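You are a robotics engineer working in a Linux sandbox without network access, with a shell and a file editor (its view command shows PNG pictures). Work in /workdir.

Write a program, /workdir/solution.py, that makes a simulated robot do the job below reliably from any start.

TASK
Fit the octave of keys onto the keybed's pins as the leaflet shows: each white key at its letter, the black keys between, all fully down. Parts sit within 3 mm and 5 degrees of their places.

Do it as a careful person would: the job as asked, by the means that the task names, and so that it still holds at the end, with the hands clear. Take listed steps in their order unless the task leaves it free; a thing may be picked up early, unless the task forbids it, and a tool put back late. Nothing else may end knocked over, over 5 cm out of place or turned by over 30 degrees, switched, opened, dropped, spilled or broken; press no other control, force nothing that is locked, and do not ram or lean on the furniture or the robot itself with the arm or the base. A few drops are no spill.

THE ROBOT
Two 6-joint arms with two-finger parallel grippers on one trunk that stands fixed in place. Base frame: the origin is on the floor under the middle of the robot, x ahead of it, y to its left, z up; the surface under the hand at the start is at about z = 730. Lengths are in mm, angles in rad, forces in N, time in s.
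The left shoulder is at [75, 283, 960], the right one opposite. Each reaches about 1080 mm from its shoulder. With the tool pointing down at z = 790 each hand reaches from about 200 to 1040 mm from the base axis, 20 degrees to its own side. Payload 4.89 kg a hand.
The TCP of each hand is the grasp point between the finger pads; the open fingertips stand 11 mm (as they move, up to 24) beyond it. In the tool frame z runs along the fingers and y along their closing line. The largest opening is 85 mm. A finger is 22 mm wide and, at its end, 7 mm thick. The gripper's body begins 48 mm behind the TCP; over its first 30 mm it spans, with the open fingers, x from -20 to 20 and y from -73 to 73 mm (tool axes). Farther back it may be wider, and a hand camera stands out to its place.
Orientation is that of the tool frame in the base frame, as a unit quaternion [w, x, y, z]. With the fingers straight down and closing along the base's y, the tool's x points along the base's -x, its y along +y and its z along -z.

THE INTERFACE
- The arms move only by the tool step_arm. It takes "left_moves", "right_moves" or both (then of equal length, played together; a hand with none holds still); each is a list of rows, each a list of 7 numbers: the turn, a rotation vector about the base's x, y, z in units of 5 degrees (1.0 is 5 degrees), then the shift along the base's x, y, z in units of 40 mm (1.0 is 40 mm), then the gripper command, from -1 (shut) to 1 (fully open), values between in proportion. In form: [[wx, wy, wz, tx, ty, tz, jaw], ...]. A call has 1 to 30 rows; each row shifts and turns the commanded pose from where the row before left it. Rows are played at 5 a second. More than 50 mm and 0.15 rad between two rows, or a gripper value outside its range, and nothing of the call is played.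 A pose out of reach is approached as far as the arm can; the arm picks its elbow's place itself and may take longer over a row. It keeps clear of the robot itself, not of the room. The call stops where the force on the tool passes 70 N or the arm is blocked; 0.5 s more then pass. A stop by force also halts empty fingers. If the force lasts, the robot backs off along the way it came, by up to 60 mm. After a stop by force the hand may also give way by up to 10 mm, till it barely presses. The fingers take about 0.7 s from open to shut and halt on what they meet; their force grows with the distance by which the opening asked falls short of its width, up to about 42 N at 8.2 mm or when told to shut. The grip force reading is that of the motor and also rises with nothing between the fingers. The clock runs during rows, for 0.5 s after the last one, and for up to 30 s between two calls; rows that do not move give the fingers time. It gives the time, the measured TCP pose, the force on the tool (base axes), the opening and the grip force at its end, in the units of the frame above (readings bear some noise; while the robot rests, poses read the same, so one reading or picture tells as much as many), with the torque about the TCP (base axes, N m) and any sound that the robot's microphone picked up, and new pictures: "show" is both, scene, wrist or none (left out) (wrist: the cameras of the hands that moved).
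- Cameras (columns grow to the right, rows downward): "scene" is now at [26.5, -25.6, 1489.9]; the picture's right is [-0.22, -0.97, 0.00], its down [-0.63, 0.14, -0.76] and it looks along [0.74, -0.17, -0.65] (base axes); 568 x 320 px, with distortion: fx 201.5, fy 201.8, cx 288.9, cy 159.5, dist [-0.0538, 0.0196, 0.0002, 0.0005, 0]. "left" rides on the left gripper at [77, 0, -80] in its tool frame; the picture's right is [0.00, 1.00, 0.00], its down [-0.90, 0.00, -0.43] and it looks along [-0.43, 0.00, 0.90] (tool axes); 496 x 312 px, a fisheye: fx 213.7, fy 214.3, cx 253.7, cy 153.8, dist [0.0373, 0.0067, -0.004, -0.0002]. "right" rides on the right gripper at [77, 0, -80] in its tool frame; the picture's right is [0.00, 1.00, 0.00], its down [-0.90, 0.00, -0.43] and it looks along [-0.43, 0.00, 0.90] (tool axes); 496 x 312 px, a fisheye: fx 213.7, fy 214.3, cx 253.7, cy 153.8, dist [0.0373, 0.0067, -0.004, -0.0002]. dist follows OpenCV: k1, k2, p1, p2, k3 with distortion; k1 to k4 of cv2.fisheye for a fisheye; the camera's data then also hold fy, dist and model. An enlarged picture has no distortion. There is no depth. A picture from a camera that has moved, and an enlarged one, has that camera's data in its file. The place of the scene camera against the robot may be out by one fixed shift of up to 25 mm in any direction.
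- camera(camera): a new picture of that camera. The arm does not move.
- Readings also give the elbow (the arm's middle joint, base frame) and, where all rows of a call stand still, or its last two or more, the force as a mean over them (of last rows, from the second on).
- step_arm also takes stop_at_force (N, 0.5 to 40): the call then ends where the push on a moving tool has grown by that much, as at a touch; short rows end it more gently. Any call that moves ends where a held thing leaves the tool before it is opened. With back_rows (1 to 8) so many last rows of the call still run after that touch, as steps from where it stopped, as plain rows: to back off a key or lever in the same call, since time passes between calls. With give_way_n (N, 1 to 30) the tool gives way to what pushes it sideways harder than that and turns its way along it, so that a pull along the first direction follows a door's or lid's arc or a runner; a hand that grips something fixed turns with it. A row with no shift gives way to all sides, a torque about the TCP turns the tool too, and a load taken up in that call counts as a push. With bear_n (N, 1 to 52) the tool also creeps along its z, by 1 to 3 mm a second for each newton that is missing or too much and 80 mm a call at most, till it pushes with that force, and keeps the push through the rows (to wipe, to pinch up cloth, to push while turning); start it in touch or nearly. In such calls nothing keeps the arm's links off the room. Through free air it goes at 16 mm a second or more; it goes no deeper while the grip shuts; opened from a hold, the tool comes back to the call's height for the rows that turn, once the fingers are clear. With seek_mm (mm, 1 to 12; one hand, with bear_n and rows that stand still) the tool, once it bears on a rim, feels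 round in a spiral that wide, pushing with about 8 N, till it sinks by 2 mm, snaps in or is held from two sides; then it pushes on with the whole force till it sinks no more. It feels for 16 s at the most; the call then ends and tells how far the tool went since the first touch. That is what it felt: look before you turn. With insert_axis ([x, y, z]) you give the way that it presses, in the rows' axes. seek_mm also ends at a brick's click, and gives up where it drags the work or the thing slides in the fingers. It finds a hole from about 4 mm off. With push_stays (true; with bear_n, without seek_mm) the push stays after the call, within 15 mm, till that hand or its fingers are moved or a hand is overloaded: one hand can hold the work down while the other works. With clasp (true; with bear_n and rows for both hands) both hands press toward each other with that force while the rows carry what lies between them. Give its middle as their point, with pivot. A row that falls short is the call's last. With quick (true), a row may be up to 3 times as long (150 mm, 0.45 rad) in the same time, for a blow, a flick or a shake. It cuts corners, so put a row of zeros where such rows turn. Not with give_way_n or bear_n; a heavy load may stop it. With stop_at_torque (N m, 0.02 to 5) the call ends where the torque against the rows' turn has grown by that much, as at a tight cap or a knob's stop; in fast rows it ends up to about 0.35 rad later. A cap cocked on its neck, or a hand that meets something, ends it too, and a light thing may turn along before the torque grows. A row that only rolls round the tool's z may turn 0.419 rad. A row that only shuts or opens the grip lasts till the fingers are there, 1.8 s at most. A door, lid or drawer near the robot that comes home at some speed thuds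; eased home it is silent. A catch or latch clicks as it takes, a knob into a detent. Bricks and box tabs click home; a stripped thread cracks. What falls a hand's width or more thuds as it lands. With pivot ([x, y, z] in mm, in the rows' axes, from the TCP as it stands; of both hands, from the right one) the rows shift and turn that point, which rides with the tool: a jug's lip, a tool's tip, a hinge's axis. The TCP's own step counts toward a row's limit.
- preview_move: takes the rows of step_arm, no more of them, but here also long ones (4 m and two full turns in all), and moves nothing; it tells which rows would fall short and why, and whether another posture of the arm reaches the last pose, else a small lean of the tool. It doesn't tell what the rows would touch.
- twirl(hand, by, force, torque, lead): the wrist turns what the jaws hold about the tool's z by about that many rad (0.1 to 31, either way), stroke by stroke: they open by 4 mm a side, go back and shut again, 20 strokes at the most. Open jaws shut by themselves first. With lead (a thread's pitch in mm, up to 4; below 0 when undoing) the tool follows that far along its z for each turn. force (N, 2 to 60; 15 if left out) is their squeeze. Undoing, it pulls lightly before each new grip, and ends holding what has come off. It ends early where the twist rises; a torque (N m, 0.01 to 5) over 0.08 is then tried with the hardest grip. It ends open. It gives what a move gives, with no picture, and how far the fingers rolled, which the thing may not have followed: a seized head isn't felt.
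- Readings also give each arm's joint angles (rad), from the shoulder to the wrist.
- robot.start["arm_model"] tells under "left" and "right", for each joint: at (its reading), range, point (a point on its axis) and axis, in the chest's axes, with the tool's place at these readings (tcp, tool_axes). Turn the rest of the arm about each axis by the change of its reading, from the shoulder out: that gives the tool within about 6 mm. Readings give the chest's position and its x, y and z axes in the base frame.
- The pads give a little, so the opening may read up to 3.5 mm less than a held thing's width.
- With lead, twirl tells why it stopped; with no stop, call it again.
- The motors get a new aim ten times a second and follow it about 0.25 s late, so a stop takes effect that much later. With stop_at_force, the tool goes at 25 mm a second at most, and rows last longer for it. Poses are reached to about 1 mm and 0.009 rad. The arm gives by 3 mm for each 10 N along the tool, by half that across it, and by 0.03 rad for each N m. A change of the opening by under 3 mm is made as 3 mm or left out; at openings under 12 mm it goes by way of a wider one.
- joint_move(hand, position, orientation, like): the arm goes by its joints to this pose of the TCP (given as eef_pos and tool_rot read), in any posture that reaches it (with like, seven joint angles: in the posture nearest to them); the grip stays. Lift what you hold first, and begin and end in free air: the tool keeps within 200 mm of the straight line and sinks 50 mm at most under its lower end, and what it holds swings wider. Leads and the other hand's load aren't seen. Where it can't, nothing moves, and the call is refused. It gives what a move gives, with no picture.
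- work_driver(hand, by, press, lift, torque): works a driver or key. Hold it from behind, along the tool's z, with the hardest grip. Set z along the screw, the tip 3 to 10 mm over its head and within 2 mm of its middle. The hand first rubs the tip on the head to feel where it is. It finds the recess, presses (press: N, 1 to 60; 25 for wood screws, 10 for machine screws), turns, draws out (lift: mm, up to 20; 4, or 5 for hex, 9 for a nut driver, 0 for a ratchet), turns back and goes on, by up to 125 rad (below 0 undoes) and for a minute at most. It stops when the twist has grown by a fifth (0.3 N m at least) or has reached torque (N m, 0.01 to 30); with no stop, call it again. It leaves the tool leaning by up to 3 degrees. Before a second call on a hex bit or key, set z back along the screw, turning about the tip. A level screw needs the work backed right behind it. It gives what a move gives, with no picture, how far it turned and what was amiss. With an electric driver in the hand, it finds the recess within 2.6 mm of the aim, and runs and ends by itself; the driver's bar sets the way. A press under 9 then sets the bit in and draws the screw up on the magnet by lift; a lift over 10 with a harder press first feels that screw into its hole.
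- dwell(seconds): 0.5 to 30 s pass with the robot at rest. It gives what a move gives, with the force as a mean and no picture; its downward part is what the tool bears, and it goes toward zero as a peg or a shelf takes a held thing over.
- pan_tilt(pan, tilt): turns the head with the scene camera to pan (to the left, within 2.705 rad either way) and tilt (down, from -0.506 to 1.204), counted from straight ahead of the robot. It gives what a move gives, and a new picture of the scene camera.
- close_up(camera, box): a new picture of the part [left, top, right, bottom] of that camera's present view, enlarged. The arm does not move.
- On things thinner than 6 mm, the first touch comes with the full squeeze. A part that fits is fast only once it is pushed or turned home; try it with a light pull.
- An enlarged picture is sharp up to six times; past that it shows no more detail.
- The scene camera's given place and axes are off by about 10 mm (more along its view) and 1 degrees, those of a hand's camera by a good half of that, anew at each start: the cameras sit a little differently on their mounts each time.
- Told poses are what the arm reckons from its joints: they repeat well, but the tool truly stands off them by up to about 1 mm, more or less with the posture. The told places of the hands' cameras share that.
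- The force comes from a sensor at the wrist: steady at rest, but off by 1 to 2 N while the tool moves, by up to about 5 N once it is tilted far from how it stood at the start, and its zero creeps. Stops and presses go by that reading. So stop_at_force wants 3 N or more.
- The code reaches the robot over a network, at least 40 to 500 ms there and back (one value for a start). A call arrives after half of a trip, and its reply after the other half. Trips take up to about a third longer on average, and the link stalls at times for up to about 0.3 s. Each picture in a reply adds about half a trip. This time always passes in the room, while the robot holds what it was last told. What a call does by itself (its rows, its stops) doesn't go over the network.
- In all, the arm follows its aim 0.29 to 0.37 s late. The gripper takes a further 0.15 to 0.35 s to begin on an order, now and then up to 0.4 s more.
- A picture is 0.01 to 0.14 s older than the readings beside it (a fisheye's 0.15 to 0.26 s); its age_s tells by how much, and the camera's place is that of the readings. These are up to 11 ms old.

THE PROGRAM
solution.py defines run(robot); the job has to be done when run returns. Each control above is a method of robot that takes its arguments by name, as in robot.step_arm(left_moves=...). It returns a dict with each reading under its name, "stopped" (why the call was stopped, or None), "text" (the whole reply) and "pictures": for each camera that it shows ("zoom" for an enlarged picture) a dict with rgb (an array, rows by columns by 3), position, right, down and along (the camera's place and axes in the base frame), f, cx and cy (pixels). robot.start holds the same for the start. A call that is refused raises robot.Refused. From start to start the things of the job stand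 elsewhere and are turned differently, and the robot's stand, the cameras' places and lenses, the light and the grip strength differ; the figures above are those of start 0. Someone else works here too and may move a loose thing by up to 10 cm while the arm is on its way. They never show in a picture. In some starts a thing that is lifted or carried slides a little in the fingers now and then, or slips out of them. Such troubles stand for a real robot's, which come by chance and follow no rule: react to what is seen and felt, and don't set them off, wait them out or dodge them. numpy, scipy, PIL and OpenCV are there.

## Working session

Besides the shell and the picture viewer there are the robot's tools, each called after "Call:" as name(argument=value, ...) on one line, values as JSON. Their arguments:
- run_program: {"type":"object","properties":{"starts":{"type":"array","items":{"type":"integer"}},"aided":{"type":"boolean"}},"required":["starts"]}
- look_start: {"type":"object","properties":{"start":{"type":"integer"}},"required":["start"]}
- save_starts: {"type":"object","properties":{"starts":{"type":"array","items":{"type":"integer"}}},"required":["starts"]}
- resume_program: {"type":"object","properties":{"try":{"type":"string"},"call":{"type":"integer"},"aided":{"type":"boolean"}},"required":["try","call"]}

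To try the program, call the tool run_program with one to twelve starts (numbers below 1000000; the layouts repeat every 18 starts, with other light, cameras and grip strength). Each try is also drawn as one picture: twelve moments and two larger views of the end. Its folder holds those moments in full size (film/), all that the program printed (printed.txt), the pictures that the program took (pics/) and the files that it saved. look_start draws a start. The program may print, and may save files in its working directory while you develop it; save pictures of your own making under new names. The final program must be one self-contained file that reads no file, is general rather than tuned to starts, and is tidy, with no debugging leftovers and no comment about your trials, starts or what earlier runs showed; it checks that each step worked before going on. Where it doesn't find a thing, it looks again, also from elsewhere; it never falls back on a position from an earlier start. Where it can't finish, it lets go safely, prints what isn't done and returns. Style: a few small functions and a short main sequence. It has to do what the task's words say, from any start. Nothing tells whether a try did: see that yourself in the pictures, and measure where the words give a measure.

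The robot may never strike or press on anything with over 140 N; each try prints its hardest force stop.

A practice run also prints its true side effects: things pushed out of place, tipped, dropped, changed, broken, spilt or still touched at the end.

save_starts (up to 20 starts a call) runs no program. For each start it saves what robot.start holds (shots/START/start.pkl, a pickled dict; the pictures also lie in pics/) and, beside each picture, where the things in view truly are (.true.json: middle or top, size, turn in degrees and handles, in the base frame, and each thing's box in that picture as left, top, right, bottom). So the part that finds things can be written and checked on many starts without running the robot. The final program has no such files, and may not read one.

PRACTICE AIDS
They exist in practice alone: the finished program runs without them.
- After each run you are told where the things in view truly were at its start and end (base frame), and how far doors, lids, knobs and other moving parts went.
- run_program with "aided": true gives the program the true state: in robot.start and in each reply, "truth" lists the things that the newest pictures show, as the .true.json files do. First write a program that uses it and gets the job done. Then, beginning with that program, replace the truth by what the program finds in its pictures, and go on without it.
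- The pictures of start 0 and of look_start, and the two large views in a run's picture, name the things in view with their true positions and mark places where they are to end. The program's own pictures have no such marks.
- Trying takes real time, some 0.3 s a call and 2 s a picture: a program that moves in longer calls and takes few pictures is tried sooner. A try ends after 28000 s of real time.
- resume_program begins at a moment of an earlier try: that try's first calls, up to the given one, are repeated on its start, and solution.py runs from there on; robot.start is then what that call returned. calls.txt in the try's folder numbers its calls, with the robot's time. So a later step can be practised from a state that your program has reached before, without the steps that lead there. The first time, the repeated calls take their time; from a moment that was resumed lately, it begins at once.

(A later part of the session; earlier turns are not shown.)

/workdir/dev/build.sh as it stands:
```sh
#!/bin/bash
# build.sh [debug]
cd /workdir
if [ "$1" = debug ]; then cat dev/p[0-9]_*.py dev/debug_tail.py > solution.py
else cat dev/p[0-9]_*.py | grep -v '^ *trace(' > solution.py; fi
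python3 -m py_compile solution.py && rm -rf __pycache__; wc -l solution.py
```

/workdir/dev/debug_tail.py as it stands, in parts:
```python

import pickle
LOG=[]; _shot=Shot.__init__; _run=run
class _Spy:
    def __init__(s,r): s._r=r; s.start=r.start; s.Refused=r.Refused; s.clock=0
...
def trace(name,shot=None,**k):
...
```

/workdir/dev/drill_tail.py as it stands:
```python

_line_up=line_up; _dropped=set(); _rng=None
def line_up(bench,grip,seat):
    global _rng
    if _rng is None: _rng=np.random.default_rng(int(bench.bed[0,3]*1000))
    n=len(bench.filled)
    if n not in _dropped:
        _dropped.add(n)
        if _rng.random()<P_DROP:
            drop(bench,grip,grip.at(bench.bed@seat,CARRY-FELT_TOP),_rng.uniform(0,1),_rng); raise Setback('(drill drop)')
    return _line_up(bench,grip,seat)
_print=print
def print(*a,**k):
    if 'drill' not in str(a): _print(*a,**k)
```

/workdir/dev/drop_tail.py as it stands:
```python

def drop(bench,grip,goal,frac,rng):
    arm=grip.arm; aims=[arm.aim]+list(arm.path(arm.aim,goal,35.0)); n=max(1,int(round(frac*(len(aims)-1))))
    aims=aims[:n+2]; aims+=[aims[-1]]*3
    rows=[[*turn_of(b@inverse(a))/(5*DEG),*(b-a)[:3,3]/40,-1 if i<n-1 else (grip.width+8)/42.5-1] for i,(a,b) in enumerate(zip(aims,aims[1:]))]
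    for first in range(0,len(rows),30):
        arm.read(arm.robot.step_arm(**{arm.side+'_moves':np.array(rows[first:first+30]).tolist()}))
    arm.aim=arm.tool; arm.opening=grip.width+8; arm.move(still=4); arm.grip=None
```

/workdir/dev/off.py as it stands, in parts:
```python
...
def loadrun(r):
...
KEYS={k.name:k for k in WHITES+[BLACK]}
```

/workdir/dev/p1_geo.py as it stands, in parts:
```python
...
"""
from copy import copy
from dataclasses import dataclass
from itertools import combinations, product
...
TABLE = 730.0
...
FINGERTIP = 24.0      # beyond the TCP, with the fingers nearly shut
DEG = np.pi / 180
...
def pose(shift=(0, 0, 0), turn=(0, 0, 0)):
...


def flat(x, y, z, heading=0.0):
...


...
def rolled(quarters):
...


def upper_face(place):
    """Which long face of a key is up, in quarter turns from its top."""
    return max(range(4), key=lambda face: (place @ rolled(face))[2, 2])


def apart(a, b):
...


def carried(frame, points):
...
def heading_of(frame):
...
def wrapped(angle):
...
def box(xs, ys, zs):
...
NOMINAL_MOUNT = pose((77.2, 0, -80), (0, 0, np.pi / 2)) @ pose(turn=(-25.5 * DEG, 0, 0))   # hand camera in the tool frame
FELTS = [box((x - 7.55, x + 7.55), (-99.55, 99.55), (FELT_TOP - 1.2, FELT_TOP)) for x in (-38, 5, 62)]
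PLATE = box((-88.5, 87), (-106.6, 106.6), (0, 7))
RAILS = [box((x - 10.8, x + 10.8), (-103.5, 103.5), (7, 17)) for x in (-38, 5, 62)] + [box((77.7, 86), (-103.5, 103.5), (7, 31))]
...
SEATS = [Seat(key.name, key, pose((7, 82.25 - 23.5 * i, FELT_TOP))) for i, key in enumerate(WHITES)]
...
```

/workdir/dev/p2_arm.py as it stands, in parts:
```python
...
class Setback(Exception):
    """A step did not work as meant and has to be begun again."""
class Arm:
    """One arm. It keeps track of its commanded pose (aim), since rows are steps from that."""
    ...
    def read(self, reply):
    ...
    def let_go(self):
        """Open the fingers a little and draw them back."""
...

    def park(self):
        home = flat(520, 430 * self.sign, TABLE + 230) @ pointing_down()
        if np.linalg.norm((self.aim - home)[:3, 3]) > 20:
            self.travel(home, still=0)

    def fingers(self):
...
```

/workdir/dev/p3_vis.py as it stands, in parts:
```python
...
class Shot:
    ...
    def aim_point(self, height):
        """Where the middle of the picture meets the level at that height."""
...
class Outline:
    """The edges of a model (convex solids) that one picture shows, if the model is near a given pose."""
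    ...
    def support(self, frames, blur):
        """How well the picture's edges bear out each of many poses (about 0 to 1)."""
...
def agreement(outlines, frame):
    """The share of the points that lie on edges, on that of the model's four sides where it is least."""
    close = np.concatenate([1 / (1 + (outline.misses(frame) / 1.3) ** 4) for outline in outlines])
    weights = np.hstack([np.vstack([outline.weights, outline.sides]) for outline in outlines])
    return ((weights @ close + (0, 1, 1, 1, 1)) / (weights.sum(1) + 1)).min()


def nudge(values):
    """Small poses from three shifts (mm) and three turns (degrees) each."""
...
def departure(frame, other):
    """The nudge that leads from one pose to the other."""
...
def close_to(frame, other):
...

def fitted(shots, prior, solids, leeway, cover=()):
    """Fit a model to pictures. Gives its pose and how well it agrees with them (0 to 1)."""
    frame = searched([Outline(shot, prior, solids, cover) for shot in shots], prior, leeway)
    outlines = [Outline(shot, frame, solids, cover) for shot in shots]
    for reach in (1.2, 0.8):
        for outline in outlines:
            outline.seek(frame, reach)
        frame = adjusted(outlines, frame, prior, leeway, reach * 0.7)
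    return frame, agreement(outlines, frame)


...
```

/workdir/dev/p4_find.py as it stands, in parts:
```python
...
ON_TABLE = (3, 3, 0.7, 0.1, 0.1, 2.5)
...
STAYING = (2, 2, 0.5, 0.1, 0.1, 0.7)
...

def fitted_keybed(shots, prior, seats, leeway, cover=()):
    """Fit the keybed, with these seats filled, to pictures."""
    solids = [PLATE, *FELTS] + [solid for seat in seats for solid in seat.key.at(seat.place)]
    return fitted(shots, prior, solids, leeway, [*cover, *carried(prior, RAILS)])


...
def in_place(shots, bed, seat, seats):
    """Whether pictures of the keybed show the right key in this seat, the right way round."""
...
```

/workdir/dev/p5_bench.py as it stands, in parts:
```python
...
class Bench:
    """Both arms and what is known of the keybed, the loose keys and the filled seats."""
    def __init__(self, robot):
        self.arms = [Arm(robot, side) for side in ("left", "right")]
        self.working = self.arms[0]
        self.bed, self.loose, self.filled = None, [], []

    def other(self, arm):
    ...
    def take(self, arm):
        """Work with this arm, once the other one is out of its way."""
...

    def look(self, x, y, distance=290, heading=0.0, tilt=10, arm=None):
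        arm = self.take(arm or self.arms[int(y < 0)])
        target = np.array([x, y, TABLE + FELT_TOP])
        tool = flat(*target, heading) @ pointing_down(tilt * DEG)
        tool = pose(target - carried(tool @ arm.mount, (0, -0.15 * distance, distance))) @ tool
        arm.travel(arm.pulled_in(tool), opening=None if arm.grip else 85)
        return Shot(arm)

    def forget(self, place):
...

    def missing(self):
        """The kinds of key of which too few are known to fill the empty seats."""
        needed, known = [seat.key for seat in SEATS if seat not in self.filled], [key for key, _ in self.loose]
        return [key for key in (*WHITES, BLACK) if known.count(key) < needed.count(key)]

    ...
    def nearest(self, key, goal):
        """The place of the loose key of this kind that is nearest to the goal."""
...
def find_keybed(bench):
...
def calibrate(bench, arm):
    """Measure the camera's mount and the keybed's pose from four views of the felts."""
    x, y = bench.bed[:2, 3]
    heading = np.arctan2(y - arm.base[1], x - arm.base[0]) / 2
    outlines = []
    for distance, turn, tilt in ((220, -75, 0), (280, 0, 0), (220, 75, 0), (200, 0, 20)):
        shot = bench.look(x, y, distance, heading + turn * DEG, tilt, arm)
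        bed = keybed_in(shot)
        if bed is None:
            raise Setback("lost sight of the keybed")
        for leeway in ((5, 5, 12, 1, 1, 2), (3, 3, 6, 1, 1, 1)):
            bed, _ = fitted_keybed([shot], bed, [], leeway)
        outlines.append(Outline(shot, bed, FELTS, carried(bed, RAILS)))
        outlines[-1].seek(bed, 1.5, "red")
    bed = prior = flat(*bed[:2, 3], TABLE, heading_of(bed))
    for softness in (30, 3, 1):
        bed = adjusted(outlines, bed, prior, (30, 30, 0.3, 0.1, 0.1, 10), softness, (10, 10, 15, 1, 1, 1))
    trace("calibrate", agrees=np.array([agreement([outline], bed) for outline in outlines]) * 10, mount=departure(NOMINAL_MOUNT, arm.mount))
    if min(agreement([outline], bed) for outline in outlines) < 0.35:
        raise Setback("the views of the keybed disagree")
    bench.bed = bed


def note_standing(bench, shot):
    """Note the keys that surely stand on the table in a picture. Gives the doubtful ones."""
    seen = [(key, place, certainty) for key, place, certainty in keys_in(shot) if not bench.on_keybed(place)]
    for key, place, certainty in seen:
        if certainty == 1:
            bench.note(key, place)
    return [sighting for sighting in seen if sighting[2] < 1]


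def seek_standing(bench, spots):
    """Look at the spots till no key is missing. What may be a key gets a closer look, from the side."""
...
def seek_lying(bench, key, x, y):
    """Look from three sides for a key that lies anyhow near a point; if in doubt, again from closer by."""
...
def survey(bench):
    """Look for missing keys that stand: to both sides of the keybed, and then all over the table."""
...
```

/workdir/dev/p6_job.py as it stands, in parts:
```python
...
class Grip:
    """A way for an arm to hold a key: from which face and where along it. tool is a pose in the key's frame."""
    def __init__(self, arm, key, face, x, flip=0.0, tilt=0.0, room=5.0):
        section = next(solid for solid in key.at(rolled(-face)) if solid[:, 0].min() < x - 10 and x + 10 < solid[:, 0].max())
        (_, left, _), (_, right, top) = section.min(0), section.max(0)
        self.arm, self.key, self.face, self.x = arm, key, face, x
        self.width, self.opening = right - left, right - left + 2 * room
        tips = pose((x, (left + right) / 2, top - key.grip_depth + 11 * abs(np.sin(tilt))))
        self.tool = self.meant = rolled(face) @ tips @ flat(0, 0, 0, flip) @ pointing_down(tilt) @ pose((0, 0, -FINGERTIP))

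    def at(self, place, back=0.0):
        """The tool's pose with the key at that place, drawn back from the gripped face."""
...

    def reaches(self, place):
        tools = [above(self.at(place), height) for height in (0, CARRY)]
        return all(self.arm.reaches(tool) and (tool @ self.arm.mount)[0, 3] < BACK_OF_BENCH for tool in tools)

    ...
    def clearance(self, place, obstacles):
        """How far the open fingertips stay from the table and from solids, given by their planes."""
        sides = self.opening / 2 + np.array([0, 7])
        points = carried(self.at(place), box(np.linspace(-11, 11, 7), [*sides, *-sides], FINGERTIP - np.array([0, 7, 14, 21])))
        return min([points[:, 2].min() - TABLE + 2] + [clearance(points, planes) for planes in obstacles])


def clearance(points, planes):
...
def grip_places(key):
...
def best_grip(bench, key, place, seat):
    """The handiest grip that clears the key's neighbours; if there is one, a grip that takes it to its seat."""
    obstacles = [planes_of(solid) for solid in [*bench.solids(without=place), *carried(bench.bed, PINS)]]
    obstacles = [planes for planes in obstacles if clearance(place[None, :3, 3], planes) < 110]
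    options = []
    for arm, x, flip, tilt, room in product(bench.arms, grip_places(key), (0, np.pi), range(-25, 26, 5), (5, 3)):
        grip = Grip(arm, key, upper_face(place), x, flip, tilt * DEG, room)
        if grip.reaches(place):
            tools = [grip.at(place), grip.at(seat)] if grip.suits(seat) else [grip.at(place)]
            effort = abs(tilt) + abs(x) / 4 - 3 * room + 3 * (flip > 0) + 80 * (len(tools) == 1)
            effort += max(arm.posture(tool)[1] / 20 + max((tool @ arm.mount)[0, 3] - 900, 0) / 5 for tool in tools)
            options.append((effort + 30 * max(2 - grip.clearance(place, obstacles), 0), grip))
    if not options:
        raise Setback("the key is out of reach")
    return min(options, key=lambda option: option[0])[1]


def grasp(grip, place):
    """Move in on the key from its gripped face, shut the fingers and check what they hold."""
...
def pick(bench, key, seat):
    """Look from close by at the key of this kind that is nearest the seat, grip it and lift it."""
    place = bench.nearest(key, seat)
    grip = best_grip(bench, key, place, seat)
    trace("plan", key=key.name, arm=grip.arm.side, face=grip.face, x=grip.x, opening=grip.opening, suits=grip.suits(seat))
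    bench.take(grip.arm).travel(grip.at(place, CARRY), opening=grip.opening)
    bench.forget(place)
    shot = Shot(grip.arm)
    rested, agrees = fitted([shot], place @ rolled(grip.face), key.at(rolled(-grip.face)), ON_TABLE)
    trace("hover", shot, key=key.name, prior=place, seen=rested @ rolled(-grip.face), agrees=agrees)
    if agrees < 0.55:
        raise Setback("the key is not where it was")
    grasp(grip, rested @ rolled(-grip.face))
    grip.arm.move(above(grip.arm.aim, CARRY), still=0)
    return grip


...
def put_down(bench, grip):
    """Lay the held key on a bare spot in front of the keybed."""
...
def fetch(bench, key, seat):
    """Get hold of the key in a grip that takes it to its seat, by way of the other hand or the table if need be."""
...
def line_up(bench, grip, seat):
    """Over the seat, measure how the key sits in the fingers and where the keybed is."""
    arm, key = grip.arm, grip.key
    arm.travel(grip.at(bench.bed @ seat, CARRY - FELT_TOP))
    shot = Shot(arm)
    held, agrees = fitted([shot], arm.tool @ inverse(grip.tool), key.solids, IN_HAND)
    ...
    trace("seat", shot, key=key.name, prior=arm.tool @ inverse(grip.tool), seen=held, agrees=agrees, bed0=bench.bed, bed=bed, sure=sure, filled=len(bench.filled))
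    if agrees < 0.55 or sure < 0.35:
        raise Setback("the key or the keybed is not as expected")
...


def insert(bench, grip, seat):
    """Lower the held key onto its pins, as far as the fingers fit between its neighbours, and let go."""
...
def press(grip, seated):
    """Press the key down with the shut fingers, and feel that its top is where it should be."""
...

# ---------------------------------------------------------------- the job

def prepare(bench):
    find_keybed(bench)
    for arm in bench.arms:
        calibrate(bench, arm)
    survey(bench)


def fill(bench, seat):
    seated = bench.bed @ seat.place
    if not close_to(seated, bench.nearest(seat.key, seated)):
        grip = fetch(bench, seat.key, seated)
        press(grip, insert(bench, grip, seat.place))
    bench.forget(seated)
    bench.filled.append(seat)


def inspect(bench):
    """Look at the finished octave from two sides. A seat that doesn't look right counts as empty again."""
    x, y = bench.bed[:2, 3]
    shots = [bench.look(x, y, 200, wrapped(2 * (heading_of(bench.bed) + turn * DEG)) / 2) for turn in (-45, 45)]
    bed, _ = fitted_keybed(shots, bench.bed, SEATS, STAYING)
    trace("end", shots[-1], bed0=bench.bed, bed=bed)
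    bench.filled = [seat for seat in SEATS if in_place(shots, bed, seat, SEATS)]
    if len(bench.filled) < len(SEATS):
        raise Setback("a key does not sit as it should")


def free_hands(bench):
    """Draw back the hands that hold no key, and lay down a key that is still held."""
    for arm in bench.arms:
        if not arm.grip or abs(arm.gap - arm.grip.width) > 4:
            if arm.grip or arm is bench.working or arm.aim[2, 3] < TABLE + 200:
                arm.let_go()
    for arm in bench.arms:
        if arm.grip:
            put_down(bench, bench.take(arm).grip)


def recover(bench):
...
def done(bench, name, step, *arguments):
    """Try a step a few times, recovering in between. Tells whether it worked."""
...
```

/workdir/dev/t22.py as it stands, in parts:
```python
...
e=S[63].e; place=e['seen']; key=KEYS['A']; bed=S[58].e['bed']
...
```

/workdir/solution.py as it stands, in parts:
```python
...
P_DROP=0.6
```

View /workdir/pics/a.png

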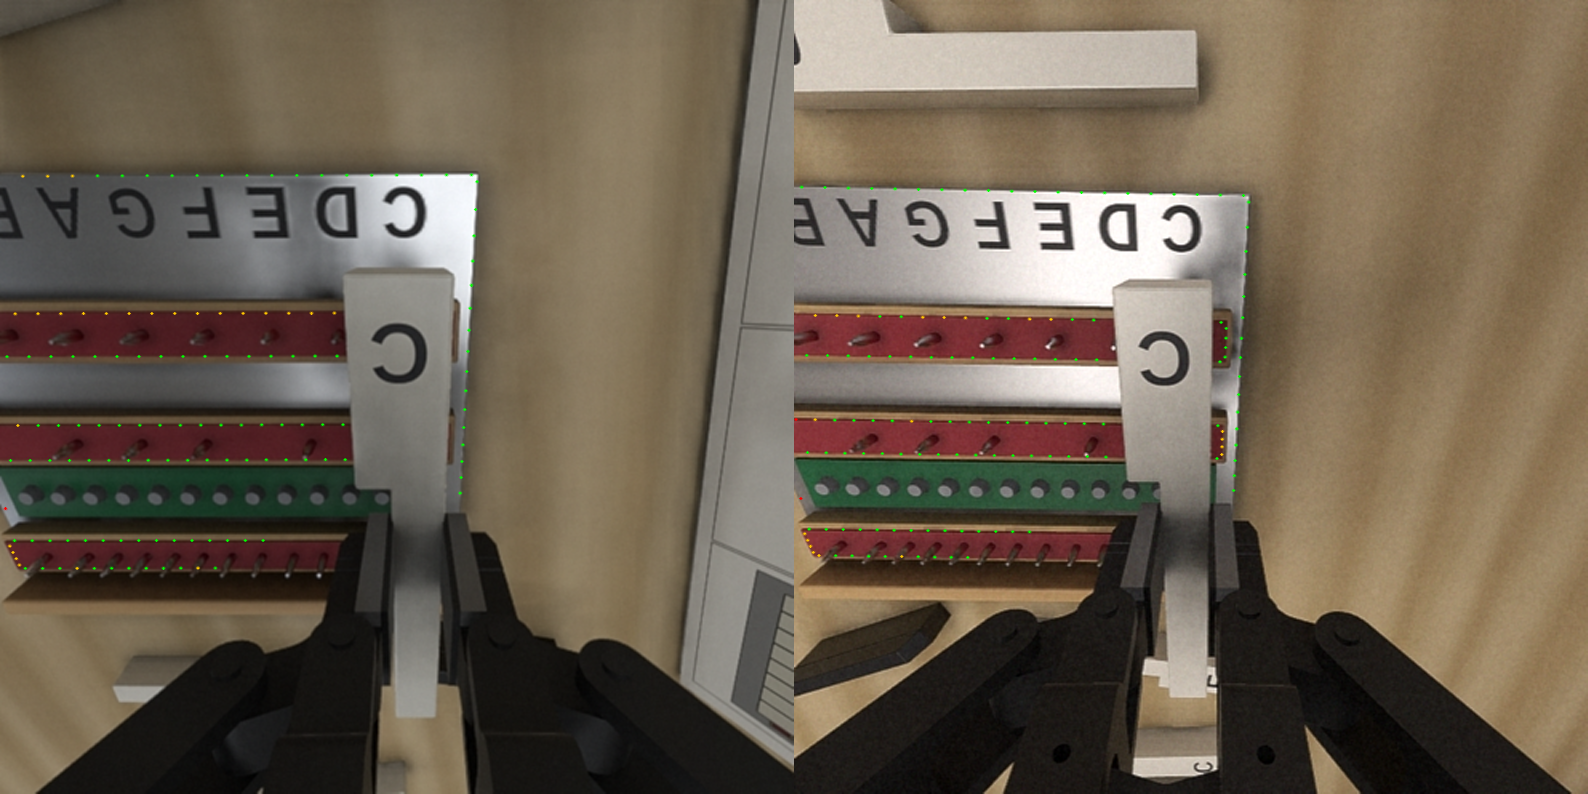

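```bash
cd /workdir; cp -r dev dev_bak_ctx4 2>/dev/null; rm -f dev_bak_ctx4/*.pkl; mv dev_bak_ctx4 dev/old/ctx4; python3 - <<'E'
import re
def sub(f,a,b):
    s=open(f).read(); assert s.count(a)==1,(f,a,s.count(a)); open(f,'w').write(s.replace(a,b))
f='dev/p3_vis.py'
sub(f,'''    """The share of the points that lie on edges, on that of the model's four sides where it is least."""''','''    """The shares of the points that lie on edges: of all, and of those on each of the model's four sides."""''')
sub(f,"return ((weights @ close + (0, 1, 1, 1, 1)) / (weights.sum(1) + 1)).min()","return (weights @ close + (0, 1, 1, 1, 1)) / (weights.sum(1) + 1)")
sub(f,"def fitted(shots, prior, solids, leeway, cover=()):","def fitted(shots, prior, solids, leeway, cover=(), judge=np.min):")
sub(f,"return frame, agreement(outlines, frame)","return frame, judge(agreement(outlines, frame))")
f='dev/p4_find.py'
sub(f,'''def fitted_keybed(shots, prior, seats, leeway, cover=()):
    """Fit the keybed, with these seats filled, to pictures."""
    solids = [PLATE, *FELTS] + [solid for seat in seats for solid in seat.key.at(seat.place)]
    return fitted(shots, prior, solids, leeway, [*cover, *carried(prior, RAILS)])
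''','''def keybed_with(seats):
    return [PLATE, *FELTS] + [solid for seat in seats for solid in seat.key.at(seat.place)]


def fitted_keybed(shots, prior, seats, leeway, cover=()):
    """Fit the keybed, with these seats filled, to pictures."""
    return fitted(shots, prior, keybed_with(seats), leeway, [*cover, *carried(prior, RAILS)], np.median)


def shifted_keybed_in(shot, bed, seats):
    """Fit the keybed, with these seats filled, wherever it is within a hand's width of a pose."""
    outline, shifts = Outline(shot, bed, keybed_with(seats)), np.arange(-108, 109, 4)
    layers = [bed @ nudge([(x, y, 0, 0, 0, turn) for x, y in product(shifts, shifts)]) for turn in range(-45, 46, 3)]
    supports = np.array([outline.support(frames, 3) for frames in layers])
    return fitted_keybed([shot], np.concatenate(layers)[supports.argmax()], seats, ON_TABLE)
''')
f='dev/p5_bench.py'
sub(f,'''    trace("calibrate", agrees=np.array([agreement([outline], bed) for outline in outlines]) * 10, mount=departure(NOMINAL_MOUNT, arm.mount))
    if min(agreement([outline], bed) for outline in outlines) < 0.35:''','''    trace("calibrate", agrees=np.array([agreement([outline], bed)[0] for outline in outlines]) * 10, mount=departure(NOMINAL_MOUNT, arm.mount))
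    if min(agreement([outline], bed)[0] for outline in outlines) < 0.4:''')
E
cat > dev/t25.py <<'E'
exec(open('/workdir/dev/off.py').read())
rng=np.random.default_rng(0)
for r in ['014_start11','011_start6','012_start7','012_start9']:
    S=loadrun('/workdir/runs/'+r); bed=None; n=0; cnt=0
    for i,s in enumerate(S):
        if s.name=='seat': bed=s.e['bed']; n=s.e['filled']; cnt+=1
        elif bed is not None and s.name in('look','lying','end') and apart(flat(*s.aim_point(749)),bed)<70:
            prior=bed@nudge([*rng.uniform(-60,60,2),0,0,0,rng.uniform(-30,30)])
            t=time.time(); b,sure=shifted_keybed_in(s,prior,SEATS[:n]); print(r,i,n,departure(bed,b),round(sure,2),'prior sure %.2f'%fitted_keybed([s],prior,SEATS[:n],STAYING)[1],'%.1fs'%(time.time()-t),flush=True)
E
export OMP_NUM_THREADS=1; timeout 500 python3 dev/t25.py
```

```text
014_start11 49 3 [-0.26 -0.66  0.95 -0.   -0.03  0.64] 0.79 prior sure 0.30 1.2s
014_start11 50 3 [-0.31 -0.44 -0.21 -0.01 -0.01  0.91] 0.81 prior sure 0.32 1.0s
014_start11 51 3 [ 0.04 -0.5   0.48 -0.03 -0.04  0.74] 0.85 prior sure 0.48 0.9s
014_start11 60 4 [ 0.28 -0.01  0.57  0.08 -0.04 -0.12] 0.82 prior sure 0.31 0.8s
014_start11 61 4 [-0.37 -0.93  0.48  0.12 -0.05 -0.04] 0.82 prior sure 0.25 1.0s
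014_start11 62 4 [-0.21 -1.    0.67  0.03 -0.03 -0.25] 0.86 prior sure 0.35 1.0s
014_start11 64 4 [-0.47 -0.57  1.    0.05 -0.03 -0.2 ] 0.83 prior sure 0.33 1.0s
014_start11 65 4 [-0.25 -0.47  0.3   0.1  -0.05  0.13] 0.85 prior sure 0.30 0.9s
014_start11 66 4 [ 0.34 -1.05  0.84  0.03 -0.04 -0.14] 0.85 prior sure 0.30 0.8s
014_start11 68 4 [-0.38 -0.84  0.55  0.07 -0.03 -0.07] 0.83 prior sure 0.36 1.0s
014_start11 69 4 [-0.89 -0.77  0.06  0.08 -0.03  0.07] 0.84 prior sure 0.29 0.9s
014_start11 70 4 [-0.32 -1.05  0.86  0.03 -0.02 -0.25] 0.85 prior sure 0.30 1.1s
014_start11 72 4 [ 0.22 -0.56  0.93  0.07 -0.03 -0.03] 0.84 prior sure 0.27 1.1s
014_start11 73 4 [-0.75 -0.1  -0.12  0.06 -0.03  0.12] 0.85 prior sure 0.34 0.7s
014_start11 74 4 [ 0.24 -1.02  0.73  0.02 -0.03 -0.03] 0.85 prior sure 0.40 1.1s
014_start11 76 4 [-0.02 -0.85  0.34  0.08 -0.02 -0.14] 0.84 prior sure 0.29 1.2s
014_start11 77 4 [-0.23 -0.41 -0.16  0.07 -0.04  0.08] 0.86 prior sure 0.29 1.0s
014_start11 78 4 [-0.2  -1.03  0.77  0.03 -0.04 -0.12] 0.85 prior sure 0.28 1.2s
014_start11 80 4 [-0.72 -0.63  0.94  0.04 -0.02 -0.22] 0.82 prior sure 0.36 1.0s
014_start11 81 4 [-0.05 -0.24  0.01  0.09 -0.05  0.1 ] 0.85 prior sure 0.28 1.0s
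014_start11 82 4 [ 0.31 -1.02  0.98  0.02 -0.04 -0.25] 0.86 prior sure 0.32 1.2s
011_start6 55 12 [ 0.08 -0.42  0.14  0.04 -0.09 -0.17] 0.93 prior sure 0.44 1.3s
012_start7 50 4 [ -0.03 101.18   0.66  -0.02  -0.01   0.52] 0.54 prior sure 0.39 1.1s
012_start7 51 4 [  0.01 -70.6   -1.03  -0.01   0.02  -0.09] 0.56 prior sure 0.33 1.0s
012_start7 52 4 [-1.09 70.61  0.3  -0.02  0.01  2.17] 0.51 prior sure 0.48 1.0s
012_start7 54 4 [ -28.24 -119.65   -0.23    0.01    0.    -13.89] 0.38 prior sure 0.34 1.0s
012_start7 55 4 [  0.03 -93.73   0.22   0.02  -0.01   0.16] 0.63 prior sure 0.34 0.8s
012_start7 56 4 [  0.38 -93.76  -0.47  -0.03  -0.01   0.23] 0.64 prior sure 0.44 0.8s
012_start9 21 1 [ 0.    0.27  0.   -0.04  0.01  0.01] 0.88 prior sure 0.36 0.5s
012_start9 22 1 [  0.12 -15.64  -0.88  -0.01   0.03  -0.19] 0.64 prior sure 0.48 0.5s
012_start9 23 1 [ -0.29 -28.89   0.29  -0.01   0.02   0.1 ] 0.76 prior sure 0.40 0.5s
012_start9 50 3 [ 0.06 27.01 -0.71  0.02 -0.02 -0.42] 0.58 prior sure 0.46 0.5s
012_start9 51 3 [-0.12 28.8  -0.34 -0.02  0.03 -0.44] 0.53 prior sure 0.34 0.5s
012_start9 52 3 [-1.01 -0.43 -0.61  0.    0.02 -0.67] 0.65 prior sure 0.44 0.6s
```

```bash
cd /workdir; python3 - <<'E'
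def sub(f,a,b):
    s=open(f).read(); assert s.count(a)==1,(f,a,s.count(a)); open(f,'w').write(s.replace(a,b))
f='dev/p1_geo.py'
sub(f,'''def upper_face(place):
    """Which long face of a key is up, in quarter turns from its top."""
    return max(range(4), key=lambda face: (place @ rolled(face))[2, 2])
''','''def upper_faces(place):
    """The long faces of a key that look upward, each counted in quarter turns from its top."""
    return [face for face in range(4) if (place @ rolled(face))[2, 2] > 0.5]
''')
f='dev/debug_tail.py'
sub(f,"import pickle\n","import pickle\ndef upper_face(place): return max(range(4), key=lambda face: (place @ rolled(face))[2, 2])\n")
f='dev/p6_job.py'
sub(f,'''        tips = pose((x, (left + right) / 2, top - key.grip_depth + 11 * abs(np.sin(tilt))))
''','''        depth = min(key.grip_depth, 7) if face % 2 else key.grip_depth
        tips = pose((x, (left + right) / 2, top - depth + 11 * abs(np.sin(tilt))))
''')
sub(f,'''        """How far the open fingertips stay from the table and from solids, given by their planes."""
        sides = self.opening / 2 + np.array([0, 7])
        points = carried(self.at(place), box(np.linspace(-11, 11, 7), [*sides, *-sides], FINGERTIP - np.array([0, 7, 14, 21])))
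''','''        """How far the open fingers stay from the table and from solids, given by their planes."""
        half, depths = self.opening / 2, np.linspace(-48, FINGERTIP, 13)
        flank = [(half, FINGERTIP), *zip(np.interp(depths, (-48, -12, FINGERTIP), (65, half + 10, half + 7)), depths)]
        points = carried(self.at(place), np.vstack([box(np.linspace(-11, 11, 7), (y, -y), (z,)) for y, z in flank]))
''')
sub(f,'''    for arm, x, flip, tilt, room in product(bench.arms, grip_places(key), (0, np.pi), range(-25, 26, 5), (5, 3)):
        grip = Grip(arm, key, upper_face(place), x, flip, tilt * DEG, room)
''','''    for arm, face, x, flip, tilt, room in product(bench.arms, upper_faces(place), grip_places(key), (0, np.pi), range(-25, 26, 5), (5, 3)):
        grip = Grip(arm, key, face, x, flip, tilt * DEG, room)
''')
sub(f,'''            options.append((effort + 30 * max(2 - grip.clearance(place, obstacles), 0), grip))
''','''            effort += 60 * sum(np.linalg.norm(grip.tips(place) - tips) < 6 for tips in bench.balked)
            options.append((effort + 40 * max(2.5 - grip.clearance(place, obstacles), 0), grip))
''')
sub(f,'''    def reaches(self, place):
        tools = [above''','''    def tips(self, place):
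        return carried(self.at(place), (0, 0, FINGERTIP))

    def reaches(self, place):
        tools = [above''')
sub(f,'''    grasp(grip, rested @ rolled(-grip.face))
''','''    bench.balked.append(grip.tips(place))
    grasp(grip, rested @ rolled(-grip.face))
    bench.balked.clear()
''')
sub(f,"if agrees < 0.55 or sure < 0.35:","if agrees < 0.55 or sure < 0.55:")
s=open(f).read(); i=s.index('# ---------------------------------------------------------------- the job')
open(f,'w').write(s[:i]+'''# ---------------------------------------------------------------- the job

def prepare(bench):
    find_keybed(bench)
    for arm in bench.arms:
        calibrate(bench, arm)
    survey(bench)
    bench.prepared = True


def fill(bench, seat):
    seated = bench.bed @ seat.place
    if seat.key in bench.missing():
        seek(bench, seat.key)
    if not close_to(seated, bench.nearest(seat.key, seated)):
        grip = fetch(bench, seat.key, seated)
        press(grip, insert(bench, grip, seat.place))
    bench.forget(seated)
    bench.filled.append(seat)


def inspect(bench):
    """Look at the finished octave from two sides. A seat that doesn't look right counts as empty again."""
    x, y = bench.bed[:2, 3]
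    shots = [bench.look(x, y, 200, wrapped(2 * (heading_of(bench.bed) + turn * DEG)) / 2) for turn in (-45, 45)]
    bed, _ = fitted_keybed(shots, bench.bed, SEATS, STAYING)
    trace("end", shots[-1], bed0=bench.bed, bed=bed)
    bench.filled = [seat for seat in SEATS if in_place(shots, bed, seat, SEATS)]
    if len(bench.filled) < len(SEATS):
        raise Setback("a key does not sit as it should")


def free_hands(bench):
    """Draw back the hands that hold no key, and lay down a key that is still held."""
    for arm in bench.arms:
        if not arm.grip or abs(arm.gap - arm.grip.width) > 4:
            if arm.grip or arm is bench.working or arm.aim[2, 3] < TABLE + 200:
                arm.let_go()
    for arm in bench.arms:
        if arm.grip:
            put_down(bench, bench.take(arm).grip)


def recover(bench):
    """After a setback: free the hands, note where a key may have been left, and check on the keybed."""
    free_hands(bench)
    bench.last_spot = carried(bench.working.tool, (0, 0, FINGERTIP))[:2]
    if bench.prepared:
        follow_keybed(bench)


def work(bench):
    """Do whatever is still to be done."""
    if not bench.prepared:
        prepare(bench)
    for seat in bench.empty():
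        fill(bench, seat)
    inspect(bench)


def attempt(bench, *steps):
    """Take the steps in turn. Tells whether all of them worked."""
    try:
        for step in steps:
            step(bench)
    except (Setback, bench.robot.Refused) as why:
        print(f"With {len(bench.filled)} keys fitted: {why}")
        trace("setback", why=str(why), gap=bench.working.gap, at=bench.working.tool[:3, 3])
        return False
    return True


def run(robot):
    bench, retries = Bench(robot), Counter()
    finished = attempt(bench, work)
    while not finished and retries[len(bench.filled)] < 7:
        retries[len(bench.filled)] += 1
        finished = attempt(bench, recover, work)
    if not finished:
        attempt(bench, free_hands)
        print("Not done:", ", ".join(seat.name for seat in bench.empty()) or "the last check")
    attempt(bench, Bench.park)
''')
f='dev/p1_geo.py'
sub(f,"from copy import copy\n","from collections import Counter\nfrom copy import copy\n")
f='dev/p5_bench.py'
sub(f,'''        self.arms = [Arm(robot, side) for side in ("left", "right")]
        self.working = self.arms[0]
        self.bed, self.loose, self.filled = None, [], []
''','''        self.robot, self.arms = robot, [Arm(robot, side) for side in ("left", "right")]
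        self.working, self.prepared = self.arms[0], False
        self.bed, self.loose, self.filled = None, [], []
        self.balked = []        # where the fingertips have failed to take the key in hand
        self.last_spot = None   # where the hand was at the last setback
''')
sub(f,'''    def look(self, x''','''    def park(self):
        for arm in self.arms:
            arm.park()

    def look(self, x''')
sub(f,'''    def missing(self):
        """The kinds of key of which too few are known to fill the empty seats."""
        needed, known = [seat.key for seat in SEATS if seat not in self.filled], [key for key, _ in self.loose]
''','''    def empty(self):
        return [seat for seat in SEATS if seat not in self.filled]

    def missing(self):
        """The kinds of key of which too few are known to fill the empty seats."""
        needed, known = [seat.key for seat in self.empty()], [key for key, _ in self.loose]
''')
sub(f,'''def note_standing(''','''def follow_keybed(bench):
    """Look whether the keybed is still where it was, and follow it if it has been moved."""
    for heading in (0, 50, -50):
        bed, sure = shifted_keybed_in(bench.look(*bench.bed[:2, 3], heading=heading * DEG), bench.bed, bench.filled)
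        trace("follow", bed0=bench.bed, bed=bed, sure=sure)
        if sure > 0.7:
            bench.bed = bench.bed if close_to(bench.bed, bed) else flat(*bed[:2, 3], TABLE, heading_of(bed))
            return


def note_standing(''')
open(f,'a').write('''

def seek(bench, key):
    """Find a missing key: first where the hand was at the last setback, then anywhere, standing or lying."""
    first = bench.bed[:2, 3] if bench.last_spot is None else bench.last_spot
    seek_lying(bench, key, *first)
    seek_standing(bench, [first])
    survey(bench)
    spots = [(x, bench.bed[1, 3] + y) for x, y in product((580, 710, 840, 970), range(-390, 391, 130))]
    for spot in sorted(spots, key=lambda spot: np.linalg.norm(spot - first)):
        if key in bench.missing():
            seek_lying(bench, key, *spot)
''')
E
sed -i 's/^def upper_face.*//' dev/off.py; echo "def upper_face(place): return max(range(4), key=lambda face: (place @ rolled(face))[2, 2])" >> dev/off.py
export OMP_NUM_THREADS=1; python3 dev/t22.py | tail -19; cat > dev/t26.py <<'E'
exec(open('/workdir/dev/off.py').read())
for r in ['014_start11','011_start6']:
    S=loadrun('/workdir/runs/'+r)
    print([round(fitted_keybed([s],s.e['bed0'],SEATS[:s.e['filled']],STAYING,KEYS[s.e['key']].at(s.e['seen']))[1],2) for s in S if s.name=='seat'])
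E
python3 dev/t26.py
```

```text
 [  0.     0.     0.     1.  ]]
0 22.25 0 [('pins', np.float64(4.9))]
goal [720.82  77.22 784.89] stopped at [ 9.   36.55 26.12  1.  ]
-58 3 [np.float64(-3.6), np.float64(-2.4)]
-58 0 [np.float64(-1.9), np.float64(-1.7)]
-45 3 [np.float64(-3.0), np.float64(-1.7)]
-45 0 [np.float64(0.7), np.float64(2.3)]
-32 3 [np.float64(-2.9), np.float64(-1.6)]
-32 0 [np.float64(-0.8), np.float64(-0.4)]
0 3 [np.float64(-1.5), np.float64(0.1)]
0 0 [np.float64(4.9), np.float64(4.7)]
16 3 [np.float64(-2.9), np.float64(-1.3)]
16 0 [np.float64(8.1), np.float64(9.0)]
32 3 [np.float64(-3.2), np.float64(-1.8)]
32 0 [np.float64(-1.4), np.float64(-1.6)]
45 3 [np.float64(-3.1), np.float64(-2.0)]
45 0 [np.float64(-1.5), np.float64(-0.7)]
58 3 [np.float64(-2.6), np.float64(-1.4)]
58 0 [np.float64(-2.0), np.float64(-0.4)]
[np.float64(0.88), np.float64(0.87), np.float64(0.92), np.float64(0.91), np.float64(0.95), np.float64(0.97), np.float64(0.98), np.float64(0.95)]
[np.float64(0.9), np.float64(0.92), np.float64(0.96), np.float64(0.98), np.float64(0.98), np.float64(0.96), np.float64(0.96), np.float64(0.96), np.float64(0.96), np.float64(0.97), np.float64(0.98), np.float64(0.98), np.float64(0.96), np.float64(0.95)]
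```

```bash
cd /workdir; sed -i 's/if _rng.random()<P_DROP:/if _rng.random()<(P_DROP if n<8 else 0.8):/' dev/drill_tail.py; cat > dev/drill.sh <<'E'
#!/bin/bash
cd /workdir; dev/build.sh debug; cat dev/drop_tail.py dev/drill_tail.py >> solution.py; echo P_DROP=$1 >> solution.py
E
chmod +x dev/drill.sh; dev/drill.sh 0.35
```

```text
1108 solution.py
```

Call:
run_program(starts=[11,12,13,14], aided=true)

```text
start 11: the program ran to its end; ended at 1297 s after 532 calls; force stops 0; side effects: none; picture: runs/015_start11/film.png
truly, at the start (base frame, mm): keybed middle [786.0, 90.0, 746.0], turned 170.0 degrees; low c piano key middle [763.0, -138.0, 740.0], turned -92.0 degrees; white d piano key middle [743.0, 340.0, 740.0], turned -89.0 degrees; white e piano key middle [761.0, 232.0, 740.0], turned -88.0 degrees; white f piano key middle [736.0, -267.0, 740.0], turned 75.0 degrees; white g piano key middle [666.0, 398.0, 740.0], turned -97.0 degrees; white a piano key middle [750.0, -180.0, 740.0], turned -90.0 degrees; white b piano key middle [748.0, -69.0, 740.0], turned 79.0 degrees; high c piano key middle [719.0, 289.0, 740.0], turned -91.0 degrees; black piano key middle [982.0, 346.0, 746.0], turned -113.0 degrees; black piano key middle [897.0, 291.0, 746.0], turned -75.0 degrees; black piano key middle [919.0, 233.0, 746.0], turned -97.0 degrees; black piano key middle [883.0, -64.0, 746.0], turned -112.0 degrees; black piano key middle [925.0, -128.0, 746.0], turned -113.0 degrees; envelope module middle [758.0, 475.0, 753.0], turned -89.0 degrees; green patchbay lead middle [532.0, -410.0, 733.0]
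truly, at the end (base frame, mm): keybed middle [786.0, 90.0, 746.0], turned 170.0 degrees; low c piano key middle [866.0, 69.0, 759.0], turned 169.0 degrees; white d piano key middle [843.0, 73.0, 759.0], turned 169.0 degrees; white e piano key middle [819.0, 77.0, 759.0], turned 170.0 degrees; white f piano key middle [797.0, 80.0, 759.0], turned 170.0 degrees; white g piano key middle [773.0, 85.0, 759.0], turned 170.0 degrees; white a piano key middle [750.0, 89.0, 759.0], turned 170.0 degrees; white b piano key middle [727.0, 93.0, 759.0], turned 170.0 degrees; high c piano key middle [704.0, 98.0, 759.0], turned 170.0 degrees; black piano key middle [731.0, 65.0, 765.0], turned 170.0 degrees; black piano key middle [824.0, 49.0, 765.0], turned 170.0 degrees; black piano key middle [852.0, 44.0, 765.0], turned 169.0 degrees; black piano key middle [757.0, 61.0, 765.0], turned 169.0 degrees; black piano key middle [782.0, 56.0, 765.0], turned 170.0 degrees; green patchbay lead middle [532.0, -410.0, 733.0]; red patchbay lead middle [524.0, -490.0, 733.0]

start 12: the program ran to its end; ended at 2431 s after 891 calls; force stops 0; side effects: none; picture: runs/015_start12/film.png
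truly, at the start (base frame, mm): keybed middle [813.0, 173.0, 746.0], turned 84.0 degrees; low c piano key middle [743.0, -52.0, 740.0], turned -91.0 degrees; white d piano key middle [744.0, 420.0, 740.0], turned -91.0 degrees; white e piano key middle [753.0, 327.0, 740.0], turned -95.0 degrees; white f piano key middle [859.0, -172.0, 740.0], turned -116.0 degrees; white g piano key middle [835.0, 504.0, 740.0], turned -91.0 degrees; white a piano key middle [794.0, -96.0, 740.0], turned -87.0 degrees; white b piano key middle [748.0, 10.0, 740.0], turned -92.0 degrees; high c piano key middle [775.0, 376.0, 740.0], turned -92.0 degrees; black piano key middle [887.0, 440.0, 746.0], turned -109.0 degrees; black piano key middle [906.0, 377.0, 746.0], turned -87.0 degrees; black piano key middle [894.0, 318.0, 746.0], turned -96.0 degrees; black piano key middle [882.0, 15.0, 746.0], turned -84.0 degrees; black piano key middle [968.0, -65.0, 746.0], turned -76.0 degrees; green jack plug middle [654.0, -290.0, 737.0], turned -90.0 degrees; envelope module middle [758.0, 575.0, 753.0], turned -89.0 degrees
truly, at the end (base frame, mm): keybed middle [813.0, 173.0, 746.0], turned 84.0 degrees; low c piano key middle [797.0, 92.0, 759.0], turned 84.0 degrees; white d piano key middle [799.0, 115.0, 759.0], turned 84.0 degrees; white e piano key middle [801.0, 139.0, 759.0], turned 84.0 degrees; white f piano key middle [804.0, 161.0, 759.0], turned 84.0 degrees; white g piano key middle [807.0, 185.0, 759.0], turned 84.0 degrees; white a piano key middle [809.0, 209.0, 759.0], turned 84.0 degrees; white b piano key middle [812.0, 231.0, 759.0], turned 84.0 degrees; high c piano key middle [815.0, 255.0, 759.0], turned 84.0 degrees; black piano key middle [782.0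, 200.0, 765.0], turned 84.0 degrees; black piano key middle [779.0, 174.0, 765.0], turned 84.0 degrees; black piano key middle [772.0, 103.0, 765.0], turned 84.0 degrees; black piano key middle [775.0, 132.0, 765.0], turned 84.0 degrees; black piano key middle [785.0, 225.0, 765.0], turned 84.0 degrees; red patchbay lead middle [524.0, -390.0, 733.0]; white patchbay lead middle [532.0, -470.0, 733.0]
   STOPPED stopped in row 2 (left hand): the held thing left the tool; the commanded pose is now the measured one
With 2 keys fitted: stopped in row 2 (left hand): the held thing left the tool; the commanded pose is now the measured one
   STOPPED stopped in row 10 (left hand): the held thing left the tool; the commanded pose is now the measured one
With 2 keys fitted: stopped in row 10 (left hand): the held thing left the tool; the commanded pose is now the measured one
With 4 keys fitted: the key or the keybed is not as expected
With 4 keys fitted: the grip missed the key
   STOPPED stopped in row 23 (left hand): the held thing left the tool; the commanded pose is now the measured one
With 7 keys fitted: stopped in row 23 (left hand): the held thing left the tool; the commanded pose is now the measured one
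   STOPPED stopped in row 10 (left hand): the held thing left the tool; the commanded pose is now the measured one
With 10 keys fitted: stopped in row 10 (left hand): the held thing left the tool; the commanded pose is now the measured one
   STOPPED stopped in row 9 (left hand): the held thing left the tool; the commanded pose is now the measured one
With 12 keys fitted: stopped in row 9 (left hand): the held thing left the tool; the commanded pose is now the measured one
With 11 keys fitted: a key does not sit as it should

start 13: the program ran to its end; ended at 1291 s after 509 calls; force stops 0; side effects: none; picture: runs/015_start13/film.png
truly, at the start (base frame, mm): keybed middle [819.0, 77.0, 746.0], turned -87.0 degrees; low c piano key middle [750.0, -130.0, 740.0], turned -94.0 degrees; white d piano key middle [759.0, 330.0, 740.0], turned -84.0 degrees; white e piano key middle [775.0, 226.0, 740.0], turned -88.0 degrees; white f piano key middle [813.0, -258.0, 740.0], turned -100.0 degrees; white g piano key middle [871.0, 381.0, 740.0], turned -90.0 degrees; white a piano key middle [730.0, -186.0, 740.0], turned -86.0 degrees; white b piano key middle [742.0, -78.0, 740.0], turned -93.0 degrees; high c piano key middle [724.0, 282.0, 740.0], turned -89.0 degrees; black piano key middle [895.0, 320.0, 746.0], turned -92.0 degrees; black piano key middle [917.0, 279.0, 746.0], turned -90.0 degrees; black piano key middle [911.0, 249.0, 746.0], turned 86.0 degrees; black piano key middle [874.0, -89.0, 746.0], turned -93.0 degrees; black piano key middle [961.0, -162.0, 746.0], turned -88.0 degrees; envelope module middle [758.0, 475.0, 753.0], turned -89.0 degrees; green patchbay lead middle [532.0, -410.0, 733.0]
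truly, at the end (base frame, mm): keybed middle [819.0, 77.0, 746.0], turned -87.0 degrees; low c piano key middle [822.0, 160.0, 759.0], turned -87.0 degrees; white d piano key middle [823.0, 137.0, 759.0], turned -87.0 degrees; white e piano key middle [824.0, 113.0, 759.0], turned -87.0 degrees; white f piano key middle [826.0, 89.0, 759.0], turned -87.0 degrees; white g piano key middle [827.0, 66.0, 759.0], turned -87.0 degrees; white a piano key middle [829.0, 42.0, 759.0], turned -87.0 degrees; white b piano key middle [830.0, 18.0, 759.0], turned -87.0 degrees; high c piano key middle [831.0, -5.0, 759.0], turned -86.0 degrees; black piano key middle [850.0, 123.0, 765.0], turned -87.0 degrees; black piano key middle [530.0, 77.0, 746.0], turned -90.0 degrees; black piano key middle [848.0, 152.0, 765.0], turned -87.0 degrees; black piano key middle [852.0, 82.0, 765.0], turned -88.0 degrees; black piano key middle [856.0, 63.0, 776.0], turned -87.0 degrees; green patchbay lead middle [532.0, -410.0, 733.0]; red patchbay lead middle [524.0, -490.0, 733.0]
   STOPPED stopped in row 2 (left hand): the held thing left the tool; the commanded pose is now the measured one
With 6 keys fitted: stopped in row 2 (left hand): the held thing left the tool; the commanded pose is now the measured one
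With 11 keys fitted: the fingers met something
With 11 keys fitted: the fingers met something
With 11 keys fitted: the fingers met something
With 11 keys fitted: the fingers met something
With 11 keys fitted: the fingers met something
With 11 keys fitted: the fingers met something
With 11 keys fitted: the fingers met something
Not done: G sharp, A sharp

start 14: the program ran to its end; ended at 1069 s after 465 calls; force stops 0; side effects: none; picture: runs/015_start14/film.png
truly, at the start (base frame, mm): keybed middle [782.0, 52.0, 746.0], turned 9.0 degrees; low c piano key middle [750.0, -144.0, 740.0], turned -89.0 degrees; white d piano key middle [731.0, 332.0, 740.0], turned -96.0 degrees; white e piano key middle [739.0, 212.0, 740.0], turned -93.0 degrees; white f piano key middle [662.0, -252.0, 740.0], turned -94.0 degrees; white g piano key middle [811.0, 381.0, 740.0], turned -95.0 degrees; white a piano key middle [739.0, -188.0, 740.0], turned -90.0 degrees; white b piano key middle [747.0, -83.0, 740.0], turned -90.0 degrees; high c piano key middle [742.0, 283.0, 740.0], turned -92.0 degrees; black piano key middle [958.0, 336.0, 746.0], turned -77.0 degrees; black piano key middle [922.0, 269.0, 746.0], turned -107.0 degrees; black piano key middle [887.0, 218.0, 746.0], turned -104.0 degrees; black piano key middle [933.0, -114.0, 746.0], turned -95.0 degrees; black piano key middle [923.0, -170.0, 746.0], turned -58.0 degrees; envelope module middle [758.0, 475.0, 753.0], turned -89.0 degrees; green jack plug middle [654.0, -390.0, 737.0], turned -90.0 degrees
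truly, at the end (base frame, mm): keybed middle [782.0, 52.0, 746.0], turned 9.0 degrees; low c piano key middle [700.0, 46.0, 759.0], turned 9.0 degrees; white d piano key middle [723.0, 50.0, 759.0], turned 9.0 degrees; white e piano key middle [747.0, 54.0, 759.0], turned 9.0 degrees; white f piano key middle [769.0, 58.0, 759.0], turned 9.0 degrees; white g piano key middle [792.0, 61.0, 759.0], turned 9.0 degrees; white a piano key middle [816.0, 64.0, 759.0], turned 9.0 degrees; white b piano key middle [839.0, 68.0, 759.0], turned 9.0 degrees; high c piano key middle [862.0, 72.0, 759.0], turned 9.0 degrees; black piano key middle [826.0, 93.0, 765.0], turned 9.0 degrees; black piano key middle [733.0, 78.0, 765.0], turned 9.0 degrees; black piano key middle [705.0, 73.0, 765.0], turned 9.0 degrees; black piano key middle [774.0, 85.0, 765.0], turned 9.0 degrees; black piano key middle [800.0, 88.0, 765.0], turned 9.0 degrees; green patchbay lead middle [532.0, -410.0, 733.0]; red patchbay lead middle [524.0, -489.0, 733.0]
```

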